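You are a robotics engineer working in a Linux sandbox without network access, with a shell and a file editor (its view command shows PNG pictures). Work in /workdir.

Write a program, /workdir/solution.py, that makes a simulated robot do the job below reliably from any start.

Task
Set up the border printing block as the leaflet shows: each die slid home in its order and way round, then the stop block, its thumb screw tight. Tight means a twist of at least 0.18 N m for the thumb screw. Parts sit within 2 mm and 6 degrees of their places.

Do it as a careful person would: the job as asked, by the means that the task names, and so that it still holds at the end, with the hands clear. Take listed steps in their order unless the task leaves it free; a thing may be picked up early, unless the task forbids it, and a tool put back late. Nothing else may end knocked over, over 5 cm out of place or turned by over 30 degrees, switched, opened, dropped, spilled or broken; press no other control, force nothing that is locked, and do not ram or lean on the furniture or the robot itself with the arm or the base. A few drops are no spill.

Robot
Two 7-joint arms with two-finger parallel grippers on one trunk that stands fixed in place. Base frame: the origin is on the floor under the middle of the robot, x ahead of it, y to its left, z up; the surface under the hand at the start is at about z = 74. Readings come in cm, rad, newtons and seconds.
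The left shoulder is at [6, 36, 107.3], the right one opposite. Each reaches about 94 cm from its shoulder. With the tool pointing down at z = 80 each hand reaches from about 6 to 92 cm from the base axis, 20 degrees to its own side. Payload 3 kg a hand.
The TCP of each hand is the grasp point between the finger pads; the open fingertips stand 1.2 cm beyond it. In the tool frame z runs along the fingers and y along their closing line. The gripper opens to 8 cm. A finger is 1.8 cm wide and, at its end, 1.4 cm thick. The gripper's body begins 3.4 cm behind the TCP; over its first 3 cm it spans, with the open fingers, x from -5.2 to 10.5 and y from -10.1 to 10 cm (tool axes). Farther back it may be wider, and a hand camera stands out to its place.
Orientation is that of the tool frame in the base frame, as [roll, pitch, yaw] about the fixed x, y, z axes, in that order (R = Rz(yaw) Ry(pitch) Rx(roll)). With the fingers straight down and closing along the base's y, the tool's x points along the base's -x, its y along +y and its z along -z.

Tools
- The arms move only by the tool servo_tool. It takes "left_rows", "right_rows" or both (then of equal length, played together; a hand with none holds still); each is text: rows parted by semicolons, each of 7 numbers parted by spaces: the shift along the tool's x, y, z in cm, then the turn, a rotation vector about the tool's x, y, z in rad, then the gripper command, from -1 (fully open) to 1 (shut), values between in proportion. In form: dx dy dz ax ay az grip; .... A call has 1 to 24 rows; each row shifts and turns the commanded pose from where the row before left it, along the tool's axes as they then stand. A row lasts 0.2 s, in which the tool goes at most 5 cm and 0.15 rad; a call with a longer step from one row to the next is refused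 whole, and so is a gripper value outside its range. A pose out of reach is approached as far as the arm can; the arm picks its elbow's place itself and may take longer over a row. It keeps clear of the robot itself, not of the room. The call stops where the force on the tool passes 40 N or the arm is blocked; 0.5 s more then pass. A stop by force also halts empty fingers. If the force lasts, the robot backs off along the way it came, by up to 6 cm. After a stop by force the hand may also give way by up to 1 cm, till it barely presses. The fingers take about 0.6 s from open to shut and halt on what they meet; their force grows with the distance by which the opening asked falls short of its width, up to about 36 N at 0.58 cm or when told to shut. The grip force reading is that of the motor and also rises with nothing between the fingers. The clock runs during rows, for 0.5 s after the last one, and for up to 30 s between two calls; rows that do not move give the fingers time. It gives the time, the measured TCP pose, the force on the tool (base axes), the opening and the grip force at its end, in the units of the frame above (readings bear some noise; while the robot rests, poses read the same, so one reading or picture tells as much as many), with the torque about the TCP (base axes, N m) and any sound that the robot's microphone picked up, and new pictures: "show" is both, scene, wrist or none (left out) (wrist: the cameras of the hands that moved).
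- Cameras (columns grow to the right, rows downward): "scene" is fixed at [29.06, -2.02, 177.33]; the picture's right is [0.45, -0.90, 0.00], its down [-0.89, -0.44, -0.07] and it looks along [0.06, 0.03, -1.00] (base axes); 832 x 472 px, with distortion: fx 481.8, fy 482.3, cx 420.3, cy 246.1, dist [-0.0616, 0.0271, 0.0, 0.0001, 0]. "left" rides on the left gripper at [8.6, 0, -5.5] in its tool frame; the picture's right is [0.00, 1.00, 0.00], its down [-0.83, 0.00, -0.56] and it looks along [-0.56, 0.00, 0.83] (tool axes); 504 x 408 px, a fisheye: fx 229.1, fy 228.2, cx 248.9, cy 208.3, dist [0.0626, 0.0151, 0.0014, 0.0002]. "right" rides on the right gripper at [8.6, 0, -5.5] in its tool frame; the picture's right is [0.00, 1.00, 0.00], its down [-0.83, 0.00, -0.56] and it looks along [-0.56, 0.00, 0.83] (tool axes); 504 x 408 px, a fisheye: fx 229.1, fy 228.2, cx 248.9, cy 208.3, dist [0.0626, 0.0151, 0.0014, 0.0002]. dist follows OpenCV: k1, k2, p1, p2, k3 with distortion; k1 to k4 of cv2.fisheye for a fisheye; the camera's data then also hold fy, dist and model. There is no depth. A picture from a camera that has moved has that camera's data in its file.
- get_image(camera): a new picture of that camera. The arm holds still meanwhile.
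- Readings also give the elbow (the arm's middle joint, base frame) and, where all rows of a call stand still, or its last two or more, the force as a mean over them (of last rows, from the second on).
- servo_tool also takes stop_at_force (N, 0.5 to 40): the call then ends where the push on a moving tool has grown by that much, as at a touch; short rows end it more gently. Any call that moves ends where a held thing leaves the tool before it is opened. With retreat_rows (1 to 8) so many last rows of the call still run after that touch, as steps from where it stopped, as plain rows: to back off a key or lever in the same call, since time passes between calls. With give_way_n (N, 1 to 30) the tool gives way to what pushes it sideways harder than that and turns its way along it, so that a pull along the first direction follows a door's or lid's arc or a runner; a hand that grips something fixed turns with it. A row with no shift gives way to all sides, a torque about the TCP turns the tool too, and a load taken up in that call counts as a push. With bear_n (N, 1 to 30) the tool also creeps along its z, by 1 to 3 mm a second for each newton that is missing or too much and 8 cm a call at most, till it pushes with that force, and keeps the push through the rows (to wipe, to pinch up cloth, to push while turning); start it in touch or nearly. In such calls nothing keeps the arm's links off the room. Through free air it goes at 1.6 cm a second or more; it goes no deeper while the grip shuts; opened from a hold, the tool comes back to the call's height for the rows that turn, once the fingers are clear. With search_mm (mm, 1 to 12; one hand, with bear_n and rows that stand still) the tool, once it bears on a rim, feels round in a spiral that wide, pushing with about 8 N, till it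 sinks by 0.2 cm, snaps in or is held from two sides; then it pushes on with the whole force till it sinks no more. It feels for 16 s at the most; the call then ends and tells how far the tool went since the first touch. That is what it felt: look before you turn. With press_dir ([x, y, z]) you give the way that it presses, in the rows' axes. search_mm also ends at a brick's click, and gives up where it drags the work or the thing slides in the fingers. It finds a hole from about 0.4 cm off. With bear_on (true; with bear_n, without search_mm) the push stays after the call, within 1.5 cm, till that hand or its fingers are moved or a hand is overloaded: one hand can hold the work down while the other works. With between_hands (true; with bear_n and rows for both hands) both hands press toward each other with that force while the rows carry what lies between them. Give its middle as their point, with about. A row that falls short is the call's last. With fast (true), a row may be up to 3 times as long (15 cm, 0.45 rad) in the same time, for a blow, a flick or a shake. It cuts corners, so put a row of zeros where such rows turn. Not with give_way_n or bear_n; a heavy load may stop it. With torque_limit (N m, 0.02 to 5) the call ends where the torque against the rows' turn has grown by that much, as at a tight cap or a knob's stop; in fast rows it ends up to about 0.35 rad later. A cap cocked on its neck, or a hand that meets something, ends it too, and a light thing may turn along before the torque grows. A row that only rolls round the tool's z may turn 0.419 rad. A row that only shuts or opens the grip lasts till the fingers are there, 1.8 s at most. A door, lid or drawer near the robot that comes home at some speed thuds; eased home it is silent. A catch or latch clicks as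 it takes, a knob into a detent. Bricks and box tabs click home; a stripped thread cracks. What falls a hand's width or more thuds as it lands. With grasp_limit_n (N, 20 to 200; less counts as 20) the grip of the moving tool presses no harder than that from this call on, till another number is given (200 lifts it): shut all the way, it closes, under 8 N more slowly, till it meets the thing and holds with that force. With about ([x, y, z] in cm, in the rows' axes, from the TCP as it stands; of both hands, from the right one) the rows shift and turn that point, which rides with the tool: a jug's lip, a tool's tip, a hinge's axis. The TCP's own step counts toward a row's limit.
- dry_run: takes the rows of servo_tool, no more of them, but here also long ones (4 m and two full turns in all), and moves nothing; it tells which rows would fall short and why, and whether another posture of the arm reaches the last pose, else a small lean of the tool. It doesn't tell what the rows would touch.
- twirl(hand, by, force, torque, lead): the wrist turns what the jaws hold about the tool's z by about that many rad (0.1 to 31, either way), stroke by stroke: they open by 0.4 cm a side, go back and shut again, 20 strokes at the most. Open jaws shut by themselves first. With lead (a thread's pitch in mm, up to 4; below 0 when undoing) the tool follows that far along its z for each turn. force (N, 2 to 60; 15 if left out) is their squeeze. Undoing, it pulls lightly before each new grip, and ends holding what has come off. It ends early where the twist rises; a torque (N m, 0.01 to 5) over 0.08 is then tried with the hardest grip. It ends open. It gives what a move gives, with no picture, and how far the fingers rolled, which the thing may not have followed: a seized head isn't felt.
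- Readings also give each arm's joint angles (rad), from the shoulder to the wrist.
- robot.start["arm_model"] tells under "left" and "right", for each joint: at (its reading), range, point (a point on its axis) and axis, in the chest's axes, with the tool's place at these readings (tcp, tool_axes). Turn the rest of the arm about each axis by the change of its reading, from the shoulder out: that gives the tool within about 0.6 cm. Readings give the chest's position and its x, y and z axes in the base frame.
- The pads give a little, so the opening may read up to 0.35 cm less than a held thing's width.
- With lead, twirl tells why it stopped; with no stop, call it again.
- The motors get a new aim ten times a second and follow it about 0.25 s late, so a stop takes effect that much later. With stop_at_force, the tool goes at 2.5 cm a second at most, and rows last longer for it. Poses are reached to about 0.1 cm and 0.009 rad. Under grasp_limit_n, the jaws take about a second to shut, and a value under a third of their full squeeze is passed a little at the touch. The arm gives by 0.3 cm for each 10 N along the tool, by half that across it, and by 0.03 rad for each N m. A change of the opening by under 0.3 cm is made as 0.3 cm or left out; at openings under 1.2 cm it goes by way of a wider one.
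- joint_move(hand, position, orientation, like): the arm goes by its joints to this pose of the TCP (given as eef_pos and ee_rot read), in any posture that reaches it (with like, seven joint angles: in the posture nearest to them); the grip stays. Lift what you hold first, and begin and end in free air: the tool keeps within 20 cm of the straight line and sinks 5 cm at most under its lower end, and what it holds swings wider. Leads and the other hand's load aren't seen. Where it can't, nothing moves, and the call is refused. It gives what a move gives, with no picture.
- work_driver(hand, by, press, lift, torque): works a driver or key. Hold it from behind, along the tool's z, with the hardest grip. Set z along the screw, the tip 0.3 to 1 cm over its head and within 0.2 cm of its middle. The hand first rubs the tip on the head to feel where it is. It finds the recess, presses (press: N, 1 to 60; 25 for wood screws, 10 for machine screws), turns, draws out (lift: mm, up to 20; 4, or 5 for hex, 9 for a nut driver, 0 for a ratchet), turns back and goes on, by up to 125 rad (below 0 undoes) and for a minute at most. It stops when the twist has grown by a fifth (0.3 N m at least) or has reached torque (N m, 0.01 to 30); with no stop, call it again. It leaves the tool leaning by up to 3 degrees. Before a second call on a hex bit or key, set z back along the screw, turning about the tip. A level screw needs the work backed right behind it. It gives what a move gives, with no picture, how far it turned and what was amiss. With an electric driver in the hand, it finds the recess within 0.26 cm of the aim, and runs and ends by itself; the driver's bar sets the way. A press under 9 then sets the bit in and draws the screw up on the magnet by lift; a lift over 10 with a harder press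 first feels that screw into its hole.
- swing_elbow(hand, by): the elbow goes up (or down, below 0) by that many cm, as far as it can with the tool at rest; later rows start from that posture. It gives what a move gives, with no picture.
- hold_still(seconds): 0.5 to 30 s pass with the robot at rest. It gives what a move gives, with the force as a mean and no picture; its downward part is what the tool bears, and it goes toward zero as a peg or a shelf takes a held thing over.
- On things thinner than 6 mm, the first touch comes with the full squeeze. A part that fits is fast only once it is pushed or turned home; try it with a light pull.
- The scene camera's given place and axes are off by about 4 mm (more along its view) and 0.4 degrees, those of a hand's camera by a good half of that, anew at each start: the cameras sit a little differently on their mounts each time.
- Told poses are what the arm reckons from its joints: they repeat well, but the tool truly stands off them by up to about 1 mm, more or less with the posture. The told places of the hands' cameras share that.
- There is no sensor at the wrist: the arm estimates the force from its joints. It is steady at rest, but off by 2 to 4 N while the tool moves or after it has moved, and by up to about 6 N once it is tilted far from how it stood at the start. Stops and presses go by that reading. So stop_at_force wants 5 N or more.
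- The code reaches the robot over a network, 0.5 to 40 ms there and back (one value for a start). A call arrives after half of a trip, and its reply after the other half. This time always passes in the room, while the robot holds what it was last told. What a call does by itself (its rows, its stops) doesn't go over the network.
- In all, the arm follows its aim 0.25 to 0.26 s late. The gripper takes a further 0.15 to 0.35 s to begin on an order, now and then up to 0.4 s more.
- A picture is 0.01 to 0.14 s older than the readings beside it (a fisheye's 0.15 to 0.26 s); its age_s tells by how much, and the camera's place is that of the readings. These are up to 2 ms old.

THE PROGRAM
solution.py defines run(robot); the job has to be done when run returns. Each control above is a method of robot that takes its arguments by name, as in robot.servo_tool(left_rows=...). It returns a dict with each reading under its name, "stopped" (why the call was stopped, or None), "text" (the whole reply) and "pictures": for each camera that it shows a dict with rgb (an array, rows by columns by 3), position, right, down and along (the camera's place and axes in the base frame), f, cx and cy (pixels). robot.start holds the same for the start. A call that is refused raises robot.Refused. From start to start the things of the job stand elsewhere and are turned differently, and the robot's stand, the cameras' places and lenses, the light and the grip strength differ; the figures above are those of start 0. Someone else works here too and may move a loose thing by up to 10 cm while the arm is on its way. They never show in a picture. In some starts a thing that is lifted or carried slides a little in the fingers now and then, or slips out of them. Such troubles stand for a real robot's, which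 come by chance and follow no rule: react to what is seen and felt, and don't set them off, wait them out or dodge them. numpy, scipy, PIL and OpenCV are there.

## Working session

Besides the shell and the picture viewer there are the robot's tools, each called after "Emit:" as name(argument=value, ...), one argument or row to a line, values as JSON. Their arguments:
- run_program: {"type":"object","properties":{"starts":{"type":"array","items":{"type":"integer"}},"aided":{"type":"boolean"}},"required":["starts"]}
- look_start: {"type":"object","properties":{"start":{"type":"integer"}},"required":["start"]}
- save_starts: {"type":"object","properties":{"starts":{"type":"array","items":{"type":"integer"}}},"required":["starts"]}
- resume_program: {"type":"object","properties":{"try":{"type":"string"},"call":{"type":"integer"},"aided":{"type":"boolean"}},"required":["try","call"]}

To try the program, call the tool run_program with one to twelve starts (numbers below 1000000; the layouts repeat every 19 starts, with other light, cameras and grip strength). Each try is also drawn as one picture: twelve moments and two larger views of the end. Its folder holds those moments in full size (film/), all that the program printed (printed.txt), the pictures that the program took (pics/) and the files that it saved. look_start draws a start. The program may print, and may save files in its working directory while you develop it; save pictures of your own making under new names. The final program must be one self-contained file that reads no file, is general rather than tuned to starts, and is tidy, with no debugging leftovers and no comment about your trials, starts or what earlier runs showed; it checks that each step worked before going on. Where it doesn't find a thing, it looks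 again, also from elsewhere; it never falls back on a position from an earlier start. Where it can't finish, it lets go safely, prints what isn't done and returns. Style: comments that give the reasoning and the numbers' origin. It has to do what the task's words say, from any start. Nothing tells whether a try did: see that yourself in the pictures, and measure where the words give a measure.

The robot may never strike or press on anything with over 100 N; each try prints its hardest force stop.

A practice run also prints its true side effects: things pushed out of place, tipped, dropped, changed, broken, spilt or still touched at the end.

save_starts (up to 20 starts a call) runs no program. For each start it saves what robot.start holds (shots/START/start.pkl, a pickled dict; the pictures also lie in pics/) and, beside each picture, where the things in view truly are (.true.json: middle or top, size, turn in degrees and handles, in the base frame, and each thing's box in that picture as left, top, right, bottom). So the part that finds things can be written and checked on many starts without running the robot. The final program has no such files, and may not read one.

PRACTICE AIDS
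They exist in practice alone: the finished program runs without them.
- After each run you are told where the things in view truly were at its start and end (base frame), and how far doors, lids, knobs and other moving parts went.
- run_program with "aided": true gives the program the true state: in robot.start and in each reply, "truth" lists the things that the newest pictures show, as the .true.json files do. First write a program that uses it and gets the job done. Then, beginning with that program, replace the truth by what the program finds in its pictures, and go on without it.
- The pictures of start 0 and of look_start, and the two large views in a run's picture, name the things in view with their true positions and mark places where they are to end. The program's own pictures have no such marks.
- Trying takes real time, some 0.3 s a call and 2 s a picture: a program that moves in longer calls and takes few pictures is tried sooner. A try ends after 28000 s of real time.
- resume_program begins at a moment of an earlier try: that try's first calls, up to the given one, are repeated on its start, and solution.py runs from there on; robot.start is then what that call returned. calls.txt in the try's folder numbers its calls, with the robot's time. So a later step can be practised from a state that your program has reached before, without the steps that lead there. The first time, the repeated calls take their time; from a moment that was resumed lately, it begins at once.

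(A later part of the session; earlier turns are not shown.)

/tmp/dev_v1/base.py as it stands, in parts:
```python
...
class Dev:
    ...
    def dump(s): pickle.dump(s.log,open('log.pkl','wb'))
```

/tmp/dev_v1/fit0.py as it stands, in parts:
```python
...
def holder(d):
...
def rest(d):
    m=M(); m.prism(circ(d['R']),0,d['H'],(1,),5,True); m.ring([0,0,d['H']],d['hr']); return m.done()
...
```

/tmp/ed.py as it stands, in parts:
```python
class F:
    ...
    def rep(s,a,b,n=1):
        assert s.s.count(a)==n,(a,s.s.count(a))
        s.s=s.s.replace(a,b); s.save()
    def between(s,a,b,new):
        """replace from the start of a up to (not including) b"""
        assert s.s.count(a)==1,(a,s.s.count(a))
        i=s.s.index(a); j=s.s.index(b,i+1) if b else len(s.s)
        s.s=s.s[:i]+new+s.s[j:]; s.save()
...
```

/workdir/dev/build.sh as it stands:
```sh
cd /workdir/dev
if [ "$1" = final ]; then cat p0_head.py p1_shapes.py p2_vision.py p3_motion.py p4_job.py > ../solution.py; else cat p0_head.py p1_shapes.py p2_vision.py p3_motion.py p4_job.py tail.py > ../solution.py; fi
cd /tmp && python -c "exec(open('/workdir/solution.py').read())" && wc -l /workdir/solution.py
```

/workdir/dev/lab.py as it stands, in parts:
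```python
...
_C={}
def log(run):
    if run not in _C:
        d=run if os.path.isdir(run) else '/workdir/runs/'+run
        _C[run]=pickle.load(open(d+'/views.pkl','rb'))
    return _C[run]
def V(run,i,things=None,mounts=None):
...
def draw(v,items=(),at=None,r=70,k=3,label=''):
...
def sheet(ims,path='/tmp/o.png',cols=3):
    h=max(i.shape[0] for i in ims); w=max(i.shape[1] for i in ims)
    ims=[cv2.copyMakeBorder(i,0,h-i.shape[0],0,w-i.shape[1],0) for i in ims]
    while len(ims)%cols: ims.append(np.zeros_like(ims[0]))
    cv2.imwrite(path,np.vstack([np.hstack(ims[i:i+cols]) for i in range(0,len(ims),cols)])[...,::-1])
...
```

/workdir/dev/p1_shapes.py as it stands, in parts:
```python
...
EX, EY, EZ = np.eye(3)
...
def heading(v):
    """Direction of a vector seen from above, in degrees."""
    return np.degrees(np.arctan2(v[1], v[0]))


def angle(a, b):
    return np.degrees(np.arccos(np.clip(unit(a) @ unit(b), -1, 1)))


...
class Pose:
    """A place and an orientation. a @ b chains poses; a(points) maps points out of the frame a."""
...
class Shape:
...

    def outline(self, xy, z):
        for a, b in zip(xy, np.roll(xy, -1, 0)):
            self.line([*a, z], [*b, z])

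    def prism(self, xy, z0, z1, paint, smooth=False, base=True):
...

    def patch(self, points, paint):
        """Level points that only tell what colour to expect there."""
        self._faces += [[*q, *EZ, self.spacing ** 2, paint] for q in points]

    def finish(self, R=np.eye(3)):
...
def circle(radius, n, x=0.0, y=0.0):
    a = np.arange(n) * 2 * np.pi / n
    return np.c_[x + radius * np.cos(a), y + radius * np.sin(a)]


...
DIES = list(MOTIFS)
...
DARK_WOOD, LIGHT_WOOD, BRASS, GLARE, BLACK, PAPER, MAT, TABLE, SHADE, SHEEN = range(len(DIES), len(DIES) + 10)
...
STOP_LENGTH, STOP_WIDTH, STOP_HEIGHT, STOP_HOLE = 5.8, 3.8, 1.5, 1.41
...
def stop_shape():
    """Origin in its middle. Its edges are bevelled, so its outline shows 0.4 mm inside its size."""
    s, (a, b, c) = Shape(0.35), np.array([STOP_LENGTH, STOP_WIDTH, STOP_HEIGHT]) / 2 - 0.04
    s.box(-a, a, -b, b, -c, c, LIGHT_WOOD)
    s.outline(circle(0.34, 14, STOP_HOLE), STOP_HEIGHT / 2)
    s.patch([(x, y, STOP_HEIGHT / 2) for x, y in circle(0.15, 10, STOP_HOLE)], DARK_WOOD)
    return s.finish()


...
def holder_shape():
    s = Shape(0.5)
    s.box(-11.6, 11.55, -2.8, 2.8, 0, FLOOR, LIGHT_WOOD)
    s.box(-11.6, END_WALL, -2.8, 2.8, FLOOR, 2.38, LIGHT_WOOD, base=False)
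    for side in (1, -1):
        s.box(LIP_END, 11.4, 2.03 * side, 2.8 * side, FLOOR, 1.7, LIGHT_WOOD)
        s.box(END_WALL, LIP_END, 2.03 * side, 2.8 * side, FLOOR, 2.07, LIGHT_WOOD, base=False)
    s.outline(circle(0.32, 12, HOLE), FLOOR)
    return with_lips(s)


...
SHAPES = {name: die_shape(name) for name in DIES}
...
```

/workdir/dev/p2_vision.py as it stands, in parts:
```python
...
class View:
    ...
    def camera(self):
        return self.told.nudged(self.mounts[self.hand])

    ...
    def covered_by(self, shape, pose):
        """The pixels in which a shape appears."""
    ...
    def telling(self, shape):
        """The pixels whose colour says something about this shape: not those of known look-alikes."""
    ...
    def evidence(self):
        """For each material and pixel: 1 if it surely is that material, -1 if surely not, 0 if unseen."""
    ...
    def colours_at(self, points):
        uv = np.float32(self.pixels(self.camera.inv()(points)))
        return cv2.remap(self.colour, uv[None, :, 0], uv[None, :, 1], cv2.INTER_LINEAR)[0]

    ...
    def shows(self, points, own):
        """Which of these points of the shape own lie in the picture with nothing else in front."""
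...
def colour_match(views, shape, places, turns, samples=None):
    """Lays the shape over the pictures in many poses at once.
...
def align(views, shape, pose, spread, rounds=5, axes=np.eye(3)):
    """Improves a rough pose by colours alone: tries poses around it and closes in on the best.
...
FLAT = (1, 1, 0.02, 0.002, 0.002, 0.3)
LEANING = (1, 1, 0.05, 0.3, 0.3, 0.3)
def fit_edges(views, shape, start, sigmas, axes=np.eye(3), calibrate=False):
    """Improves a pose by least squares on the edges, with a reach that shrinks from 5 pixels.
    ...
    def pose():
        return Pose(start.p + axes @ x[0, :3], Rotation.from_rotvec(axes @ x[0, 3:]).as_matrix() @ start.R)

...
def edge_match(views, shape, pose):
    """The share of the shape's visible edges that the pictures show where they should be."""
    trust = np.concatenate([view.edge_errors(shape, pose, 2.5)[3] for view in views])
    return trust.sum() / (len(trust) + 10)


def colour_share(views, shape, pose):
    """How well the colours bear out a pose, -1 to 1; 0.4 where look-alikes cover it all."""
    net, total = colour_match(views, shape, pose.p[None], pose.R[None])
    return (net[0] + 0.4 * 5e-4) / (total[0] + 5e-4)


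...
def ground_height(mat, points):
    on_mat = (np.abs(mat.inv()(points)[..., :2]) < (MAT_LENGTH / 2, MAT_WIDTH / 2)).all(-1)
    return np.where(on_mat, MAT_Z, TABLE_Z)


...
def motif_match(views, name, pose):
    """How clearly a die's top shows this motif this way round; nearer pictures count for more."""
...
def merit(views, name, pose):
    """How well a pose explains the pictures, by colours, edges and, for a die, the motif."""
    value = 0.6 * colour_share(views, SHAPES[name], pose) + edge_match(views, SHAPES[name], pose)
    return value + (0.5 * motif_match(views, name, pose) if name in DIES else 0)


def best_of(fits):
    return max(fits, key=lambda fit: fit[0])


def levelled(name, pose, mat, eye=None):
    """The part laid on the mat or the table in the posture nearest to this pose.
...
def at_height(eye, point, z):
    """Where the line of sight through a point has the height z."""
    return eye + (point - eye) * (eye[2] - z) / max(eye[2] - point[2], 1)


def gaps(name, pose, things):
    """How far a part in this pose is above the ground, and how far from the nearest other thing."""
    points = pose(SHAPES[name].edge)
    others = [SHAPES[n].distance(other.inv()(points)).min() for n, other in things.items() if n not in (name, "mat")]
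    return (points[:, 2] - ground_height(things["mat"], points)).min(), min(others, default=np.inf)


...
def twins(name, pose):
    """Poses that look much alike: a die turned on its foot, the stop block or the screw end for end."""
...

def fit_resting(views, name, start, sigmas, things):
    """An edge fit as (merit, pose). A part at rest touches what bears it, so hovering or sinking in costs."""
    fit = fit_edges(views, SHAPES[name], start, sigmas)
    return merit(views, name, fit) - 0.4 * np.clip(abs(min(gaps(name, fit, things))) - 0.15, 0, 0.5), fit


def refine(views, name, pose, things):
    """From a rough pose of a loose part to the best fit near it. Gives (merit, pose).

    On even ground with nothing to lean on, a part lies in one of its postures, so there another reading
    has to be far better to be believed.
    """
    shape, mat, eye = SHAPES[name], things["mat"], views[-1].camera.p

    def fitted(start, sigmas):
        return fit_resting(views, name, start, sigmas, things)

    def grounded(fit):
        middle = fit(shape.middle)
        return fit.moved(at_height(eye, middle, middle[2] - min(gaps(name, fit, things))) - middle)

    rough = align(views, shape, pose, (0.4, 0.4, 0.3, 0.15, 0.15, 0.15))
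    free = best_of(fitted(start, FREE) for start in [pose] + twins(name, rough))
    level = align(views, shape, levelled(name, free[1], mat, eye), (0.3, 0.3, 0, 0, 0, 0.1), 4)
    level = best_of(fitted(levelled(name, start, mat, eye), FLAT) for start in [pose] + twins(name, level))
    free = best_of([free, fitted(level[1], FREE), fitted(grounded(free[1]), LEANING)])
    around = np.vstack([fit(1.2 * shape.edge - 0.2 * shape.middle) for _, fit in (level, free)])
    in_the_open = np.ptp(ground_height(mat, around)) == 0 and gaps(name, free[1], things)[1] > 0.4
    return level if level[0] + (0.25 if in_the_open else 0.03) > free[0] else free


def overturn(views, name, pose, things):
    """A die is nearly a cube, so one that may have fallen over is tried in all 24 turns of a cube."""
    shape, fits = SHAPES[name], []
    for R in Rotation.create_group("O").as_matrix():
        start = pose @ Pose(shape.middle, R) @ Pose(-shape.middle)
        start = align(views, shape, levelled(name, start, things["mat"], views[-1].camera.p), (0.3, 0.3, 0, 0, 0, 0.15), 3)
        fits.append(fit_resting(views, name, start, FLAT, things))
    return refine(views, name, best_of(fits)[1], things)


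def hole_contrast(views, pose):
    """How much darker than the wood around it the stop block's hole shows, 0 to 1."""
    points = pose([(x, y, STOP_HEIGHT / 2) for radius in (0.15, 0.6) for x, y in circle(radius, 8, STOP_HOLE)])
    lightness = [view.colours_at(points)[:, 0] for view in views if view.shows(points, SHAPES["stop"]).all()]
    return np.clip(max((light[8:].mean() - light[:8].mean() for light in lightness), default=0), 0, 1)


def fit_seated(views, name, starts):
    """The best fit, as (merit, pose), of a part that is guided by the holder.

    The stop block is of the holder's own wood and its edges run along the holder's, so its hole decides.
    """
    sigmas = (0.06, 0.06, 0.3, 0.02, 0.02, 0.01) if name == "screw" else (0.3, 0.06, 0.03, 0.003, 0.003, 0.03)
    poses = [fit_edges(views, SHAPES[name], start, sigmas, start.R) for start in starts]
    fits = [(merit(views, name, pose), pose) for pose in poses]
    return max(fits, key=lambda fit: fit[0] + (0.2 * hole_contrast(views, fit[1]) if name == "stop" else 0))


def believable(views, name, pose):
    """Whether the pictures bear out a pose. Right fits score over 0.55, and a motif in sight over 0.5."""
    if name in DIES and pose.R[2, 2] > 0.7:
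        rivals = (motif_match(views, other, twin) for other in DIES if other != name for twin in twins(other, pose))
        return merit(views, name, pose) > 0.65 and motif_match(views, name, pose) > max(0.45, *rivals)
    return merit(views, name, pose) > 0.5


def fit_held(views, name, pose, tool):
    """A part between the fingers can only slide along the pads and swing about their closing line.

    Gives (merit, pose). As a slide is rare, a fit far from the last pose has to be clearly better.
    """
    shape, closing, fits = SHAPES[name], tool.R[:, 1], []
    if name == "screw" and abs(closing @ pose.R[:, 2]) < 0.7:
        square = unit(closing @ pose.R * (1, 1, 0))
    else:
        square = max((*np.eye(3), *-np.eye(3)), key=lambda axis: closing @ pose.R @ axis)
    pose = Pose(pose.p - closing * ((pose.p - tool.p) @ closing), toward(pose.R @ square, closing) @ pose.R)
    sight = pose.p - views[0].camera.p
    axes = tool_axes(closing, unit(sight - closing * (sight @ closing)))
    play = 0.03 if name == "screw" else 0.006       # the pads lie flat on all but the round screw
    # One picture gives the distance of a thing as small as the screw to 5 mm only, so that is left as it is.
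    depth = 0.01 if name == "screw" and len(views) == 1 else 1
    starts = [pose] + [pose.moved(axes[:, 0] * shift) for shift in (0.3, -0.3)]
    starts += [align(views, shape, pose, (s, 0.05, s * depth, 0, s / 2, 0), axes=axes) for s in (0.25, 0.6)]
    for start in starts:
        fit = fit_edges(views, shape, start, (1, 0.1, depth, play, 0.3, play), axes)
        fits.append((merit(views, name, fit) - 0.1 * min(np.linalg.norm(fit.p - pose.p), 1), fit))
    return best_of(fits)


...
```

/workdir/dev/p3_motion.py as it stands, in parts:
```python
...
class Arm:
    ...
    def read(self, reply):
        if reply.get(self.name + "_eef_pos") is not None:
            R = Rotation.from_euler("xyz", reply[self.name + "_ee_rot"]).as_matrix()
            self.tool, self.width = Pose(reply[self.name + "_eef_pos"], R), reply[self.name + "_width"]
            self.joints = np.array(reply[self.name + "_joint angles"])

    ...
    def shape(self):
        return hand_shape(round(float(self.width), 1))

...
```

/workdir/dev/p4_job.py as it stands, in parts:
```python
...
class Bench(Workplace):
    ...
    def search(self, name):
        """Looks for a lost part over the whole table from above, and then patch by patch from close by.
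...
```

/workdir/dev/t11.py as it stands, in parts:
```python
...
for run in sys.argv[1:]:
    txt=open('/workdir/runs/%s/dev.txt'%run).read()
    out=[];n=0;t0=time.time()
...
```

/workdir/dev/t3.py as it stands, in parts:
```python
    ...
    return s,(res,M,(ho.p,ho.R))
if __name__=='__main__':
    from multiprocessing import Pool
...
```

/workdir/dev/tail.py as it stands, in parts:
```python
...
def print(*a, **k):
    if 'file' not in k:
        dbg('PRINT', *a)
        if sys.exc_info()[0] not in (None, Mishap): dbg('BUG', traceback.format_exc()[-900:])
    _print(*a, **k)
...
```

```bash
cd /workdir; grep -n "stop" runs/024_start59/dev.txt | cut -c1-220 | tail -70
```

```text
157:[327 558] track v70 True stop [60.98, -3.17, 77.88] [14.8, 19.7, 0.5] ERR [0.89, 0.73, 1.4] yaw -76.0 tilt 40 0.63 (0.7s)
158:[328 558] plan stop left direct True cost 0.6 open 6.2 tool [61.31, -3.09, 78.82] [-165.2, -19.7, 179.5] (0.0s)
160:[331 562] track v71 True stop [60.87, -3.11, 78.01] [14.7, 18.4, 3.2] ERR [0.78, 0.79, 1.53] yaw -76.0 tilt 40 0.63 (1.0s)
161:[332 562] plan stop left direct True cost 0.6 open 6.2 tool [61.19, -3.08, 78.95] [-165.3, -18.4, 176.8] (0.0s)
162:[334 569] STOPPED servo_tool stopped in row 15 (left hand): the force on the tool changed by as much as was asked; the  [[-0.5, -0.1, 1.7], 6.17, [-0.5, 0.8, -0.8], 8.01]
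163:[334 569] PRINT Trouble: the hand met something on its way down to the stop
166:[352 596] spot v72 stop [61.96, -3.94, 75.52] [17.7, -0.0, 0.0] ERR [1.86, -0.04, -0.96] yaw -77.0 tilt 39 0.68 (3.7s)
168:[353 596] plan stop left direct False cost 8.9 open 6.2 tool [61.39, -4.13, 76.56] [17.7, -30.0, -180.0] (0.4s)
171:[358 619] track v80 True stop [61.7, -2.66, 76.82] [15.6, -0.8, -5.7] ERR [1.6, 1.24, 0.34] yaw -77.0 tilt 39 0.62 (0.7s)
172:[359 619] plan stop left direct False cost 6.5 open 7.0 tool [61.66, -2.57, 77.81] [105.5, 5.7, 179.2] (0.2s)
174:[362 623] track v81 True stop [61.22, -3.69, 75.51] [12.5, -0.0, -0.0] ERR [1.12, 0.21, -0.97] yaw -77.0 tilt 39 0.64 (1.1s)
175:[363 623] plan stop left direct True cost 0.1 open 6.2 tool [61.22, -3.69, 76.51] [-167.5, 0.0, -180.0] (0.0s)
178:[366 628] track v82 True stop [61.42, -3.93, 75.52] [15.6, 0.0, 0.0] ERR [1.32, -0.03, -0.96] yaw -77.0 tilt 39 0.52 (1.7s)
179:[367 628] plan stop left direct True cost 0.1 open 6.2 tool [61.42, -3.93, 76.52] [-164.4, -0.0, 180.0] (0.0s)
180:[371 638] PRINT Trouble: the fingers did not close on the stop
182:[374 642] plan stop left direct True cost 0.1 open 6.2 tool [61.42, -3.93, 76.52] [-164.4, -0.0, 180.0] (0.0s)
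185:[378 646] track v83 True stop [60.69, -3.22, 76.67] [9.6, -9.9, -11.5] ERR [0.69, 0.98, 0.18] yaw -80.0 tilt 35 0.77 (0.9s)
186:[379 646] plan stop left direct True cost 0.1 open 6.2 tool [60.5, -3.05, 77.63] [-170.4, 9.9, -168.5] (0.0s)
188:[382 650] track v84 True stop [60.63, -3.1, 76.99] [9.3, -9.6, -7.4] ERR [0.62, 1.1, 0.51] yaw -80.0 tilt 35 0.74 (0.9s)
189:[383 650] plan stop left direct True cost 0.1 open 6.2 tool [60.44, -3.0, 77.97] [-170.7, 9.6, -172.6] (0.0s)
191:[387 659] PRINT Trouble: the fingers did not close on the stop
193:[390 664] plan stop left direct True cost 0.1 open 6.2 tool [60.44, -3.0, 77.97] [-170.7, 9.6, -172.6] (0.0s)
195:[394 667] track v85 True stop [59.74, -3.27, 77.38] [20.1, -0.9, 7.2] ERR [0.44, 1.53, 1.9] yaw -69.0 tilt 0 0.66 (0.7s)
198:[399 673] plan stop right direct True cost 2.0 open 6.2 tool [59.77, -3.39, 78.37] [20.1, -0.9, -172.8] (0.1s)
200:[403 680] track v86 True stop [60.82, -3.38, 76.77] [16.1, -8.0, 3.9] ERR [1.52, 1.42, 1.29] yaw -69.0 tilt 0 0.55 (1.2s)
201:[404 680] plan stop right direct True cost 0.4 open 6.2 tool [60.71, -3.48, 77.76] [16.1, -8.0, -176.1] (0.0s)
202:[408 689] PRINT Trouble: the fingers did not close on the stop
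206:[426 717] spot v87 stop [61.09, -4.36, 75.51] [-0.9, -0.0, 0.0] ERR [1.99, -0.16, 0.03] yaw -69.0 tilt 0 0.66 (2.9s)
208:[427 717] plan stop right direct True cost 0.4 open 6.2 tool [61.09, -4.36, 76.51] [-0.9, -0.0, -180.0] (0.0s)
210:[431 735] track v95 True stop [60.59, -4.7, 76.07] [-159.1, -22.9, -15.6] ERR [1.5, -0.51, 0.59] yaw -69.0 tilt 0 0.57 (0.7s)
211:[432 735] plan stop right direct False cost 8.5 open 5.0 tool [60.54, -5.02, 77.22] [-166.8, 6.2, 165.6] (0.3s)
213:[435 741] track v96 True stop [60.42, -4.76, 75.5] [20.5, -0.0, 0.0] ERR [1.32, -0.56, 0.02] yaw -69.0 tilt 0 0.67 (0.9s)
214:[436 741] plan stop right direct True cost 0.5 open 6.2 tool [60.42, -4.76, 76.5] [20.5, -0.0, -180.0] (0.0s)
216:[440 749] track v97 True stop [60.4, -4.74, 75.5] [20.7, -0.0, 0.0] ERR [1.3, -0.54, 0.02] yaw -69.0 tilt 0 0.56 (1.2s)
217:[441 749] plan stop right direct True cost 0.5 open 6.2 tool [60.4, -4.74, 76.5] [20.7, -0.0, -180.0] (0.0s)
218:[443 755] STOPPED servo_tool stopped in row 12 (right hand): the force on the tool changed by as much as was asked; the [[0.0, -1.5, 0.7], 6.36, [0.6, 0.6, 1.3], 6.15]
219:[443 755] PRINT Trouble: the hand met something on its way down to the stop
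221:[446 760] plan stop right direct True cost 0.5 open 6.2 tool [60.4, -4.74, 76.5] [20.7, -0.0, -180.0] (0.0s)
223:[450 763] spot v98 stop [59.18, -4.12, 75.52] [-68.5, 0.0, -0.0] ERR [0.08, 0.08, 0.04] yaw -69.0 tilt 0 0.86 (0.3s)
224:[450 763] track v98 False stop [59.18, -4.12, 75.52] [-68.5, 0.0, -0.0] ERR [0.08, 0.08, 0.04] yaw -69.0 tilt 0 0.86 (1.0s)
225:[451 763] plan stop right direct False cost 6.5 open 8.0 tool [59.18, -4.12, 76.52] [-158.5, -0.0, 180.0] (0.2s)
227:[455 768] track v99 True stop [59.15, -4.18, 75.52] [-69.6, 0.0, 0.0] ERR [0.05, 0.02, 0.04] yaw -69.0 tilt 0 0.85 (0.7s)
228:[456 768] plan stop right direct False cost 6.5 open 8.0 tool [59.15, -4.18, 76.52] [-159.6, 0.0, 180.0] (0.2s)
230:[459 772] track v100 True stop [59.14, -4.15, 75.55] [-69.1, 0.3, 2.5] ERR [0.04, 0.05, 0.07] yaw -69.0 tilt 0 0.90 (0.9s)
231:[460 772] plan stop right direct False cost 6.5 open 8.0 tool [59.1, -4.17, 76.55] [-159.2, 2.5, 179.7] (0.2s)
232:[463 780] grip stop 5.71 (0.0s)
233:[465 784] check_grasp v101 [0.08, 0.02, 0.97] [-89.9, 0.0, 178.4] m 0.84 e 0.37 stop ERR [-0.07, -0.0, -0.0] yaw -69.0 tilt 0 (0.6s)
234:[469 793] STOPPED servo_tool stopped in row 12 (right hand): the force on the tool changed by as much as was asked; the [[-0.2, -0.4, 1.0], 6.36, [0.7, -2.5, 0.5], 5.71]
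236:[472 798] plan stop right direct True cost 0.0 open 6.2 tool [49.8, 0.59, 76.59] [-4.8, -0.0, -179.8] (0.0s)
237:[476 801] track v102 True stop [49.82, 0.67, 75.51] [-5.5, -0.0, 0.0] ERR [0.02, 0.07, 0.03] yaw -5.0 tilt 0 0.82 (0.7s)
238:[477 801] plan stop right direct True cost 0.0 open 6.2 tool [49.82, 0.67, 76.51] [-5.5, -0.0, -180.0] (0.0s)
239:[480 804] track v103 True stop [49.86, 0.68, 75.52] [-4.9, 0.0, 0.0] ERR [0.06, 0.08, 0.04] yaw -5.0 tilt 0 0.79 (1.0s)
240:[481 804] plan stop right direct True cost 0.0 open 6.2 tool [49.86, 0.68, 76.52] [-4.9, 0.0, -180.0] (0.0s)
241:[484 813] grip stop 3.72 (0.0s)
242:[486 816] check_grasp v104 [-0.06, 0.01, 0.96] [-0.1, -1.4, -180.0] m 0.87 e 0.37 stop ERR [0.01, 0.05, -0.03] yaw -5.0 tilt 0 (0.5s)
243:[489 821] check_grasp v105 [-0.02, -0.02, 0.93] [-0.1, -1.4, -179.9] m 0.83 e 0.31 stop ERR [0.02, 0.06, 0.04] yaw -90.0 tilt 2 (0.5s)
245:[491 823] check_grasp v106 [-0.05, 0.03, 0.97] [-0.2, -1.5, -179.9] m 0.59 e 0.35 stop ERR [-0.06, 0.03, -0.03] yaw -90.0 tilt 2 (0.5s)
247:[494 830] STOPPED servo_tool stopped in row 7 (right hand): the force on the tool changed by as much as was asked; the  [[0.8, -0.6, 0.9], 6.36, [1.1, -0.3, 0.6], 3.72]
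248:[494 830] PRINT Trouble: the stop does not go down into the bay
253:[516 869] spot v107 stop [49.86, 0.58, 75.53] [-94.8, 0.0, 0.0] ERR [0.06, -0.02, 0.05] yaw -95.0 tilt 0 0.91 (3.5s)
255:[517 869] plan stop right direct True cost 0.4 open 6.2 tool [49.86, 0.58, 76.53] [-94.8, 0.0, -180.0] (0.0s)
256:[521 889] track v115 True stop [49.77, 0.6, 75.52] [-95.9, 0.0, 0.0] ERR [-0.03, 0.0, 0.04] yaw -95.0 tilt 0 0.81 (0.6s)
257:[522 889] plan stop right direct True cost 0.0 open 6.2 tool [49.77, 0.6, 76.52] [-95.9, 0.0, -180.0] (0.0s)
258:[525 892] track v116 True stop [49.77, 0.59, 75.52] [-95.7, 0.0, 0.0] ERR [-0.03, -0.01, 0.04] yaw -95.0 tilt 0 0.76 (0.9s)
259:[526 892] plan stop right direct True cost 0.0 open 6.2 tool [49.77, 0.59, 76.52] [-95.7, 0.0, -180.0] (0.0s)
260:[529 900] grip stop 3.72 (0.0s)
261:[531 904] check_grasp v117 [-0.07, 0.02, 0.95] [-0.0, -1.1, 180.0] m 0.85 e 0.32 stop ERR [0.05, 0.03, 0.02] yaw -95.0 tilt 0 (0.5s)
262:[533 907] STOPPED servo_tool stopped in row 10 (right hand): the held thing left the tool; the commanded pose is now th [[1.1, -1.1, 0.6], 6.36, [-1.4, -1.2, 0.2], 2.4]
263:[533 907] PRINT Trouble: the stop slipped out
265:[537 916] PRINT Not in place or not tight: stop, screw
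```

View /workdir/runs/024_start59/film.png

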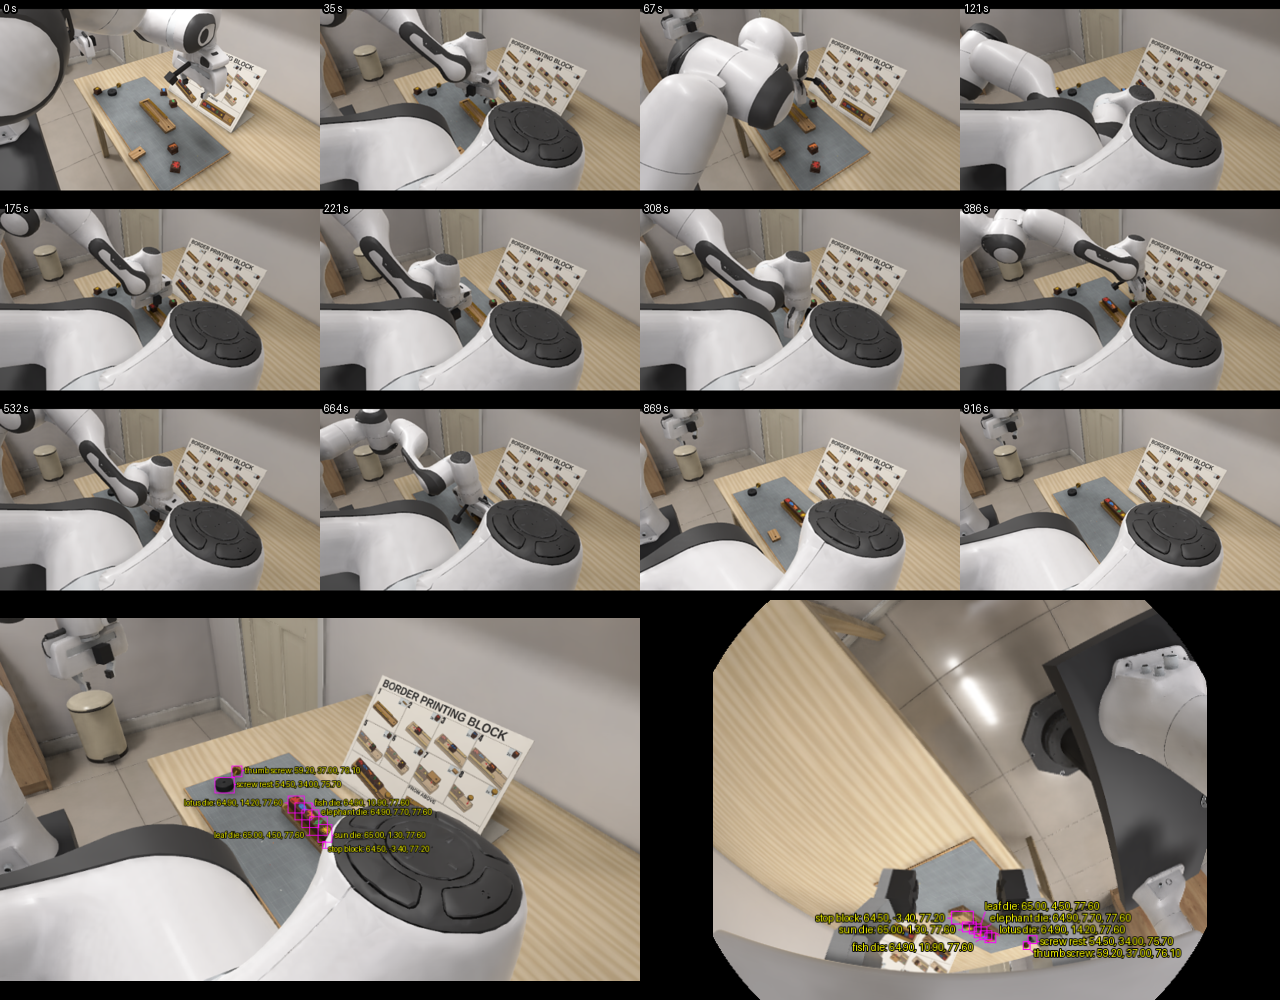

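```bash
cd /workdir; sed -n 135,160p runs/024_start59/dev.txt | cut -c1-200; sed -n 243,250p runs/024_start59/dev.txt | cut -c1-250
cat > /tmp/a.py <<'E'
exec(open('/workdir/dev/lab.py').read())
run='024_start59'
ims=[]
for i in (70,71,80,85,86,96):
    v=V(run,i); nxt=V(run,i+1)
    t=v.e['truth']['stop']
    ims.append(draw(v,[('stop',nxt.things['stop']),('holder',nxt.things['holder'])],at=t['centre'],r=70,k=3,label=str(i)))
sheet(ims)
E
python /tmp/a.py
```

```text
[294 500] plan stop left direct True cost 0.1 open 6.2 tool [46.13, -8.43, 76.53] [-172.7, 0.1, -180.0] (0.0s)
[297 509] grip stop 3.72 (0.0s)
[299 512] check_grasp v65 [-0.13, 0.07, 0.86] [179.8, 1.0, 179.9] m 0.82 e 0.32 stop ERR [-0.04, 0.02, 0.02] yaw 7.0 tilt 0 (0.6s)
[301 516] STOPPED servo_tool stopped in row 15 (left hand): the held thing left the tool; the commanded pose is now the [[-0.8, -0.9, 0.6], 0.0, [0.8, -0.9, 2.1], 8.01]
[301 516] PRINT Trouble: the stop slipped out
[303 520] recover  (0.0s)
[303 520] plan None (0.9s)
[307 525] track_holder v66 holder [64.53, 6.39, 74.8] [-89.9, 0.0, -0.0] ERR [0.03, 0.02, -0.01] yaw -90.0 tilt 0 c 0.83 e 0.24 (0.5s)
[307 525] track v66 True stop [60.26, -4.07, 75.51] [-85.0, -0.0, 0.0] ERR [0.16, -0.17, -0.97] yaw -76.0 tilt 40 0.65 (0.8s)
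[308 525] plan stop left direct False cost 6.5 open 8.0 tool [60.26, -4.07, 76.51] [5.0, -0.0, 180.0] (0.2s)
[312 533] track_holder v67 holder [64.52, 6.43, 74.79] [-90.1, -0.1, 0.1] ERR [0.02, 0.06, -0.02] yaw -90.0 tilt 0 c 0.83 e 0.33 (0.6s)
[312 533] spot v67 stop [60.87, -3.81, 76.88] [106.7, 5.4, 120.9] ERR [0.78, 0.1, 0.37] yaw -76.0 tilt 40 0.60 (1.1s)
[312 533] track v67 False stop [60.87, -3.81, 76.88] [106.7, 5.4, 120.9] ERR [0.78, 0.1, 0.37] yaw -76.0 tilt 40 0.60 (2.2s)
[313 533] plan stop left direct False cost 9.0 open 8.0 tool [60.85, -3.69, 78.08] [-163.3, -0.9, -174.6] (0.5s)
[318 542] track_holder v68 holder [64.49, 6.4, 74.8] [-89.9, 0.0, -0.0] ERR [-0.01, 0.02, -0.01] yaw -90.0 tilt 0 c 0.87 e 0.27 (0.6s)
[318 542] track v68 True stop [60.18, -4.21, 75.51] [-82.3, -0.0, 0.0] ERR [0.08, -0.31, -0.97] yaw -76.0 tilt 40 0.65 (1.0s)
[319 542] plan stop left direct False cost 6.5 open 8.0 tool [60.18, -4.21, 76.51] [7.7, -0.0, 180.0] (0.3s)
[322 548] track_holder v69 holder [64.52, 6.44, 74.8] [-90.1, -0.1, 0.1] ERR [0.02, 0.06, -0.01] yaw -90.0 tilt 0 c 0.81 e 0.35 (0.7s)
[322 548] spot v69 stop [63.4, -3.18, 77.42] [15.0, 7.7, -0.3] ERR [3.31, 0.72, 0.94] yaw -76.0 tilt 40 0.51 (2.9s)
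[322 548] track v69 False stop [63.4, -3.18, 77.42] [15.0, 7.7, -0.3] ERR [3.31, 0.72, 0.94] yaw -76.0 tilt 40 0.51 (4.3s)
[323 548] plan stop left direct True cost 1.2 open 5.0 tool [63.27, -3.21, 78.51] [-164.9, 7.3, -179.7] (0.0s)
[327 558] track_holder v70 holder [64.51, 6.41, 74.8] [-89.9, 0.0, -0.1] ERR [0.02, 0.03, -0.01] yaw -90.0 tilt 0 c 0.79 e 0.30 (0.5s)
[327 558] track v70 True stop [60.98, -3.17, 77.88] [14.8, 19.7, 0.5] ERR [0.89, 0.73, 1.4] yaw -76.0 tilt 40 0.63 (0.7s)
[328 558] plan stop left direct True cost 0.6 open 6.2 tool [61.31, -3.09, 78.82] [-165.2, -19.7, 179.5] (0.0s)
[331 562] track_holder v71 holder [64.52, 6.42, 74.8] [-89.8, 0.0, -0.1] ERR [0.02, 0.05, -0.01] yaw -90.0 tilt 0 c 0.84 e 0.28 (0.5s)
[331 562] track v71 True stop [60.87, -3.11, 78.01] [14.7, 18.4, 3.2] ERR [0.78, 0.79, 1.53] yaw -76.0 tilt 40 0.63 (1.0s)
[489 821] check_grasp v105 [-0.02, -0.02, 0.93] [-0.1, -1.4, -179.9] m 0.83 e 0.31 stop ERR [0.02, 0.06, 0.04] yaw -90.0 tilt 2 (0.5s)
[489 821] track_holder v105 holder [64.99, 5.27, 74.81] [-89.8, 0.1, -0.0] ERR [0.09, -0.01, -0.0] yaw -90.0 tilt 0 c 0.85 e 0.33 (0.2s)
[491 823] check_grasp v106 [-0.05, 0.03, 0.97] [-0.2, -1.5, -179.9] m 0.59 e 0.35 stop ERR [-0.06, 0.03, -0.03] yaw -90.0 tilt 2 (0.5s)
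[491 823] track_holder v106 holder [64.96, 5.34, 74.81] [-89.8, 0.0, 0.0] ERR [0.06, 0.07, -0.0] yaw -90.0 tilt 0 c 0.89 e 0.30 (0.2s)
[494 830] STOPPED servo_tool stopped in row 7 (right hand): the force on the tool changed by as much as was asked; the  [[0.8, -0.6, 0.9], 6.36, [1.1, -0.3, 0.6], 3.72]
[494 830] PRINT Trouble: the stop does not go down into the bay
[501 847] put_down  (0.2s)
[501 847] recover  (0.2s)
```

View /tmp/o.png

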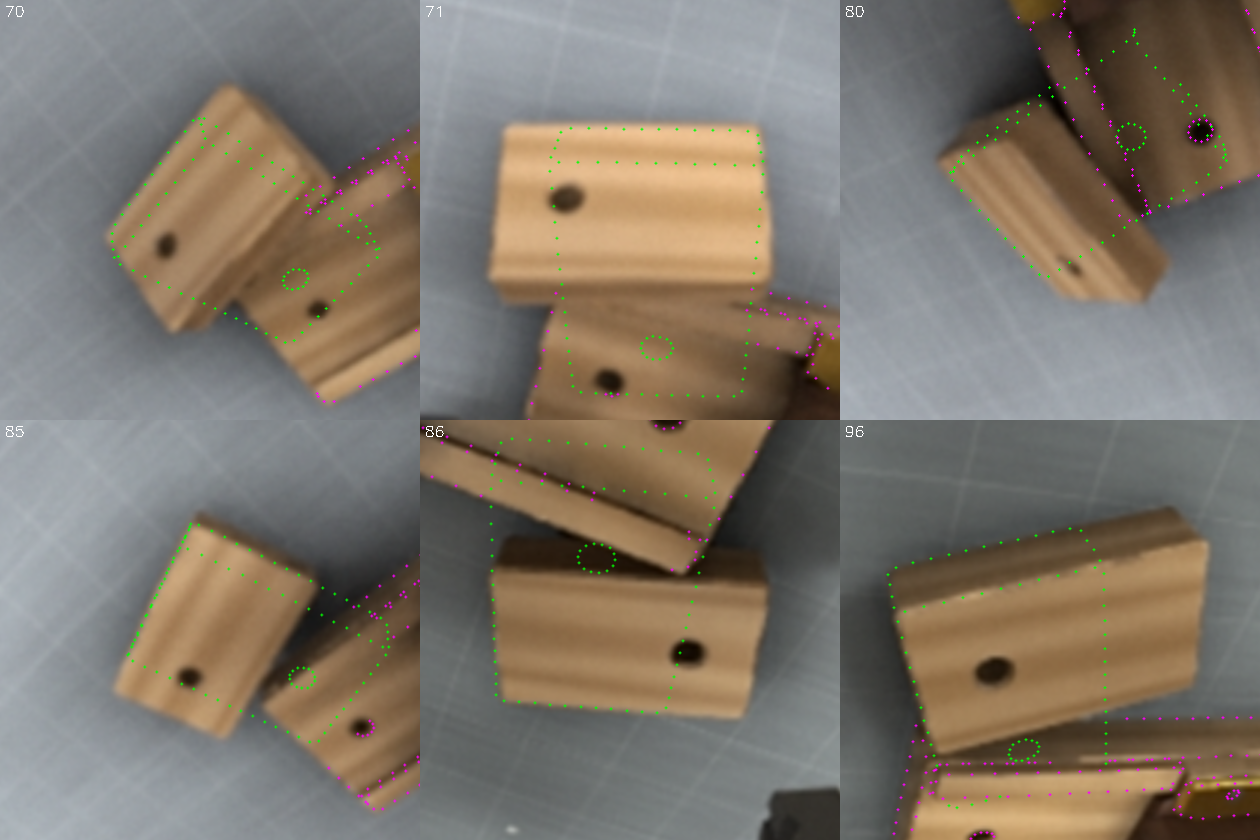

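```bash
cd /workdir; cat > dev/t12.py <<'E'
"""cues of logged fits, right and wrong"""
import sys,re
exec(open('/workdir/dev/lab.py').read())
def parse(s):
    m=re.search(r'(\[[^\]]*\]) (\[[^\]]*\])',s); return Pose(eval(m[1]),Rotation.from_euler('ZYX',eval(m[2]),degrees=True).as_matrix())
def wrong(name,p,t):
    e=np.abs(p(SHAPES[name].middle*(name!='screw'))-t['centre']).max(); tilt=angle(p.R[:,2],EZ)
    dt=abs(tilt-t['tilt'])
    if name=='stop': dt=min(dt,abs(180-tilt-t['tilt']))
    dy=(heading(p.R[:,0])-t['yaw']+180)%360-180
    if name=='sun': dy=(dy+90)%180-90
    if name=='screw' or abs(p.R[2,0])>0.8: dy=0
    return e>0.45 or dt>9 or abs(dy)>10
def spill(views,shape,pose):
    net=total=0
    for view in views:
        inside=view.covered_by(shape,pose)
        d=cv2.distanceTransform(np.uint8(~inside),cv2.DIST_L2,3)
        ring=(d>1.5)&(d<1.5+0.2*np.sqrt(inside.sum()))
        net+=view.evidence[shape.material][ring&view.telling(shape)].clip(0).sum(); total+=ring.sum()
    return net/(total+1)
if __name__=='__main__':
  out=[]
  for run in sys.argv[1:]:
    L=log(run)
    for line in open('/workdir/runs/%s/dev.txt'%run):
        m=re.search(r'track v(\d+) True (\w+) (.*)',line)
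        if not m: continue
        i,name=int(m[1]),m[2]; e=L[i]
        if 'inspect' in e['by'] or name not in e['truth'] or 'tighten' in e['by']: continue
        v=V(run,i); 
        if i+1<len(L): v.things['holder']=Pose(*L[i+1]['things']['holder'])
        p=parse(m[3]); s=SHAPES[name]
        out.append((name if name not in DIES else 'die',wrong(name,p,e['truth'][name]),colour_share([v],s,p),edge_match([v],s,p),spill([v],s,p),hole_contrast([v],p) if name=='stop' else 0,run,i))
    _C.clear()
  pickle.dump(out,open('/tmp/cues.pkl','wb'))
  for k in ('die','stop','screw'):
    for w in (False,True):
        a=np.array([o[2:6] for o in out if o[0]==k and o[1]==w])
        if len(a): print(k,'wrong' if w else 'right',len(a),*['%s %s'%(n,np.percentile(a[:,j],[0,5,50,95,100]).round(2)) for j,n in enumerate(('col','edge','spill','hole'))],sep=' | ')
E
time python dev/t12.py $(cd runs; ls -d 017* 020* 024*)
```

```text
die | right | 224 | col [0.48 0.69 0.79 0.87 0.91] | edge [0.19 0.24 0.32 0.42 0.48] | spill [0.   0.   0.   0.03 0.25] | hole [0. 0. 0. 0. 0.]
die | wrong | 16 | col [0.33 0.34 0.36 0.53 0.58] | edge [0.19 0.19 0.21 0.26 0.26] | spill [0. 0. 0. 0. 0.] | hole [0. 0. 0. 0. 0.]
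stop | right | 47 | col [0.4  0.62 0.83 0.89 0.92] | edge [0.23 0.26 0.34 0.4  0.44] | spill [0.   0.   0.   0.05 0.06] | hole [1. 1. 1. 1. 1.]
stop | wrong | 14 | col [0.47 0.59 0.81 0.91 0.93] | edge [0.08 0.08 0.17 0.25 0.28] | spill [0.04 0.05 0.14 0.21 0.28] | hole [0.   0.   0.02 0.96 1.  ]
screw | right | 154 | col [0.63 0.66 0.83 0.9  0.94] | edge [0.21 0.25 0.31 0.39 0.47] | spill [0.   0.   0.   0.   0.02] | hole [0. 0. 0. 0. 0.]
screw | wrong | 1 | col [0.69 0.69 0.69 0.69 0.69] | edge [0.14 0.14 0.14 0.14 0.14] | spill [0.1 0.1 0.1 0.1 0.1] | hole [0. 0. 0. 0. 0.]
real	2m2.818s
user	1m55.495s
sys	0m7.034s
```

```bash
cd /workdir/dev; cat ed.py; cat > /tmp/e.py <<'E'
import sys; sys.path.insert(0,'/workdir/dev')
from ed import F
f=F('p1_shapes.py')
f.rep('''    def outline(self, xy, z):
        for a, b in zip(xy, np.roll(xy, -1, 0)):
            self.line([*a, z], [*b, z])
''','''    def outline(self, xy, z, normal=EZ):
        for a, b in zip(xy, np.roll(xy, -1, 0)):
            self.line([*a, z], [*b, z], normal, normal)
''')
f.rep('''    def patch(self, points, paint):
        """Level points that only tell what colour to expect there."""
        self._faces += [[*q, *EZ, self.spacing ** 2, paint] for q in points]
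''','''    def patch(self, points, paint, normal=EZ):
        """Level points that only tell what colour to expect there."""
        self._faces += [[*q, *normal, self.spacing ** 2, paint] for q in points]
''')
f.rep('''    s.outline(circle(0.34, 14, STOP_HOLE), STOP_HEIGHT / 2)
    s.patch([(x, y, STOP_HEIGHT / 2) for x, y in circle(0.15, 10, STOP_HOLE)], DARK_WOOD)
''','''    for side in (1, -1):
        s.outline(circle(0.34, 14, STOP_HOLE), side * STOP_HEIGHT / 2, side * EZ)
        s.patch([(x, y, side * STOP_HEIGHT / 2) for x, y in circle(0.15, 10, STOP_HOLE)], DARK_WOOD, side * EZ)
''')
f=F('p2_vision.py')
f.between('def fit_resting(','def refine(','''def hole_missing(views, pose):
    """0 where the stop block's hole shows darker than the wood around it or is out of sight; up to 1 if not."""
    contrasts = []
    for view, side in itertools.product(views, (1, -1)):
        points = pose([(x, y, side * STOP_HEIGHT / 2) for r in (0.15, 0.6) for x, y in circle(r, 8, STOP_HOLE)])
        if angle(view.camera.p - points[0], side * pose.R[:, 2]) < 65 and view.shows(points, SHAPES["stop"]).all():
            lightness = view.colours_at(points)[:, 0]
            contrasts.append(lightness[8:].mean() - lightness[:8].mean())
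    return np.clip(1 - max(contrasts, default=1), 0, 1)


def spill(views, shape, pose):
    """The share of the pixels just outside a shape that look like its material: under 0.06 in a right fit."""
    alike = pixels = 0
    for view in views:
        inside = view.covered_by(shape, pose)
        distance = cv2.distanceTransform(np.uint8(~inside), cv2.DIST_L2, 3) - 1.5
        ring = (distance > 0) & (distance < 0.2 * np.sqrt(inside.sum()))
        alike += view.evidence[shape.material][ring & view.telling(shape)].clip(0).sum()
        pixels += ring.sum()
    return alike / (pixels + 1)


def resting_merit(views, name, pose, things):
    """The merit of a part at rest. It touches what bears it, so hovering or sinking in costs."""
    value = merit(views, name, pose) - 0.4 * np.clip(abs(min(gaps(name, pose, things))) - 0.15, 0, 0.5)
    if name == "stop":      # of the holder's own wood, and with edges like the holder's
        value -= 0.2 * hole_missing(views, pose)
    return value - min(spill(views, SHAPES[name], pose), 0.15)


def fit_resting(views, name, start, sigmas, things):
    fit = fit_edges(views, SHAPES[name], start, sigmas)
    return resting_merit(views, name, fit, things), fit


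''')
f.between('def overturn(','def fit_held(','''def overturn(views, name, pose, things):
    """Tries a part that may have fallen: level in all 24 turns of a cube, and leaning in any way."""
    shape, eye, fits = SHAPES[name], views[-1].camera.p, []
    for R in Rotation.create_group("O").as_matrix():
        start = levelled(name, pose @ Pose(shape.middle, R) @ Pose(-shape.middle), things["mat"], eye)
        start = align(views, shape, start, (0.5, 0.5, 0, 0, 0, 0.2), 4)
        fits.append(fit_resting(views, name, start, FLAT, things))
    rng, middle = np.random.default_rng(2), pose(shape.middle)
    turns = Rotation.from_quat(rng.normal(size=(3000, 4))).as_matrix()
    heights = ground_height(things["mat"], middle) - ((shape.edge - shape.middle) @ turns[:, 2].T).min(0)
    middles = np.array([at_height(eye, middle + rng.normal(size=3) * 0.7, z) for z in heights])
    places = middles - turns @ shape.middle
    for i in np.argsort(-colour_match(views, shape, places, turns, 300)[0])[:16]:
        start = align(views, shape, Pose(places[i], turns[i]), (0.3, 0.3, 0.2, 0.15, 0.15, 0.15))
        fits.append(fit_resting(views, name, start, LEANING, things))
    return best_of(refine(views, name, fit, things) for _, fit in sorted(fits, key=lambda fit: -fit[0])[:3])


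def fit_seated(views, name, starts, things):
    """The best fit, as (merit, pose), of a part that is guided by the holder."""
    sigmas = (0.06, 0.06, 0.3, 0.02, 0.02, 0.01) if name == "screw" else (0.3, 0.06, 0.03, 0.003, 0.003, 0.03)
    poses = [fit_edges(views, SHAPES[name], start, sigmas, start.R) for start in starts]
    return best_of((resting_merit(views, name, pose, things), pose) for pose in poses)


def believable(views, name, pose, things):
    """Whether the pictures bear out a pose. Right fits score over 0.55, and a motif in sight over 0.5."""
    score = resting_merit(views, name, pose, things)
    if name in DIES and pose.R[2, 2] > 0.7:
        rivals = (motif_match(views, other, twin) for other in DIES if other != name for twin in twins(other, pose))
        return score > 0.65 and motif_match(views, name, pose) > max(0.45, *rivals)
    return score > 0.5


''')
E
sed -n 1,30p ed.py
```

```text
class F:
    def __init__(s,p): s.p='/workdir/dev/'+p; s.s=open(s.p).read()
    def rep(s,a,b,n=1):
        assert s.s.count(a)==n,(a,s.s.count(a))
        s.s=s.s.replace(a,b); s.save()
    def between(s,a,b,new):
        """replace from the start of a up to (not including) b"""
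        assert s.s.count(a)==1,(a,s.s.count(a))
        i=s.s.index(a); j=s.s.index(b,i+1) if b else len(s.s)
        s.s=s.s[:i]+new+s.s[j:]; s.save()
    def save(s): open(s.p,'w').write(s.s)
class F:
    def __init__(s,p): s.p='/workdir/dev/'+p; s.s=open(s.p).read()
    def rep(s,a,b,n=1):
        assert s.s.count(a)==n,(a,s.s.count(a))
        s.s=s.s.replace(a,b); s.save()
    def between(s,a,b,new):
        """replace from the start of a up to (not including) b"""
        assert s.s.count(a)==1,(a,s.s.count(a))
        i=s.s.index(a); j=s.s.index(b,i+1) if b else len(s.s)
        s.s=s.s[:i]+new+s.s[j:]; s.save()
    def save(s): open(s.p,'w').write(s.s)
```

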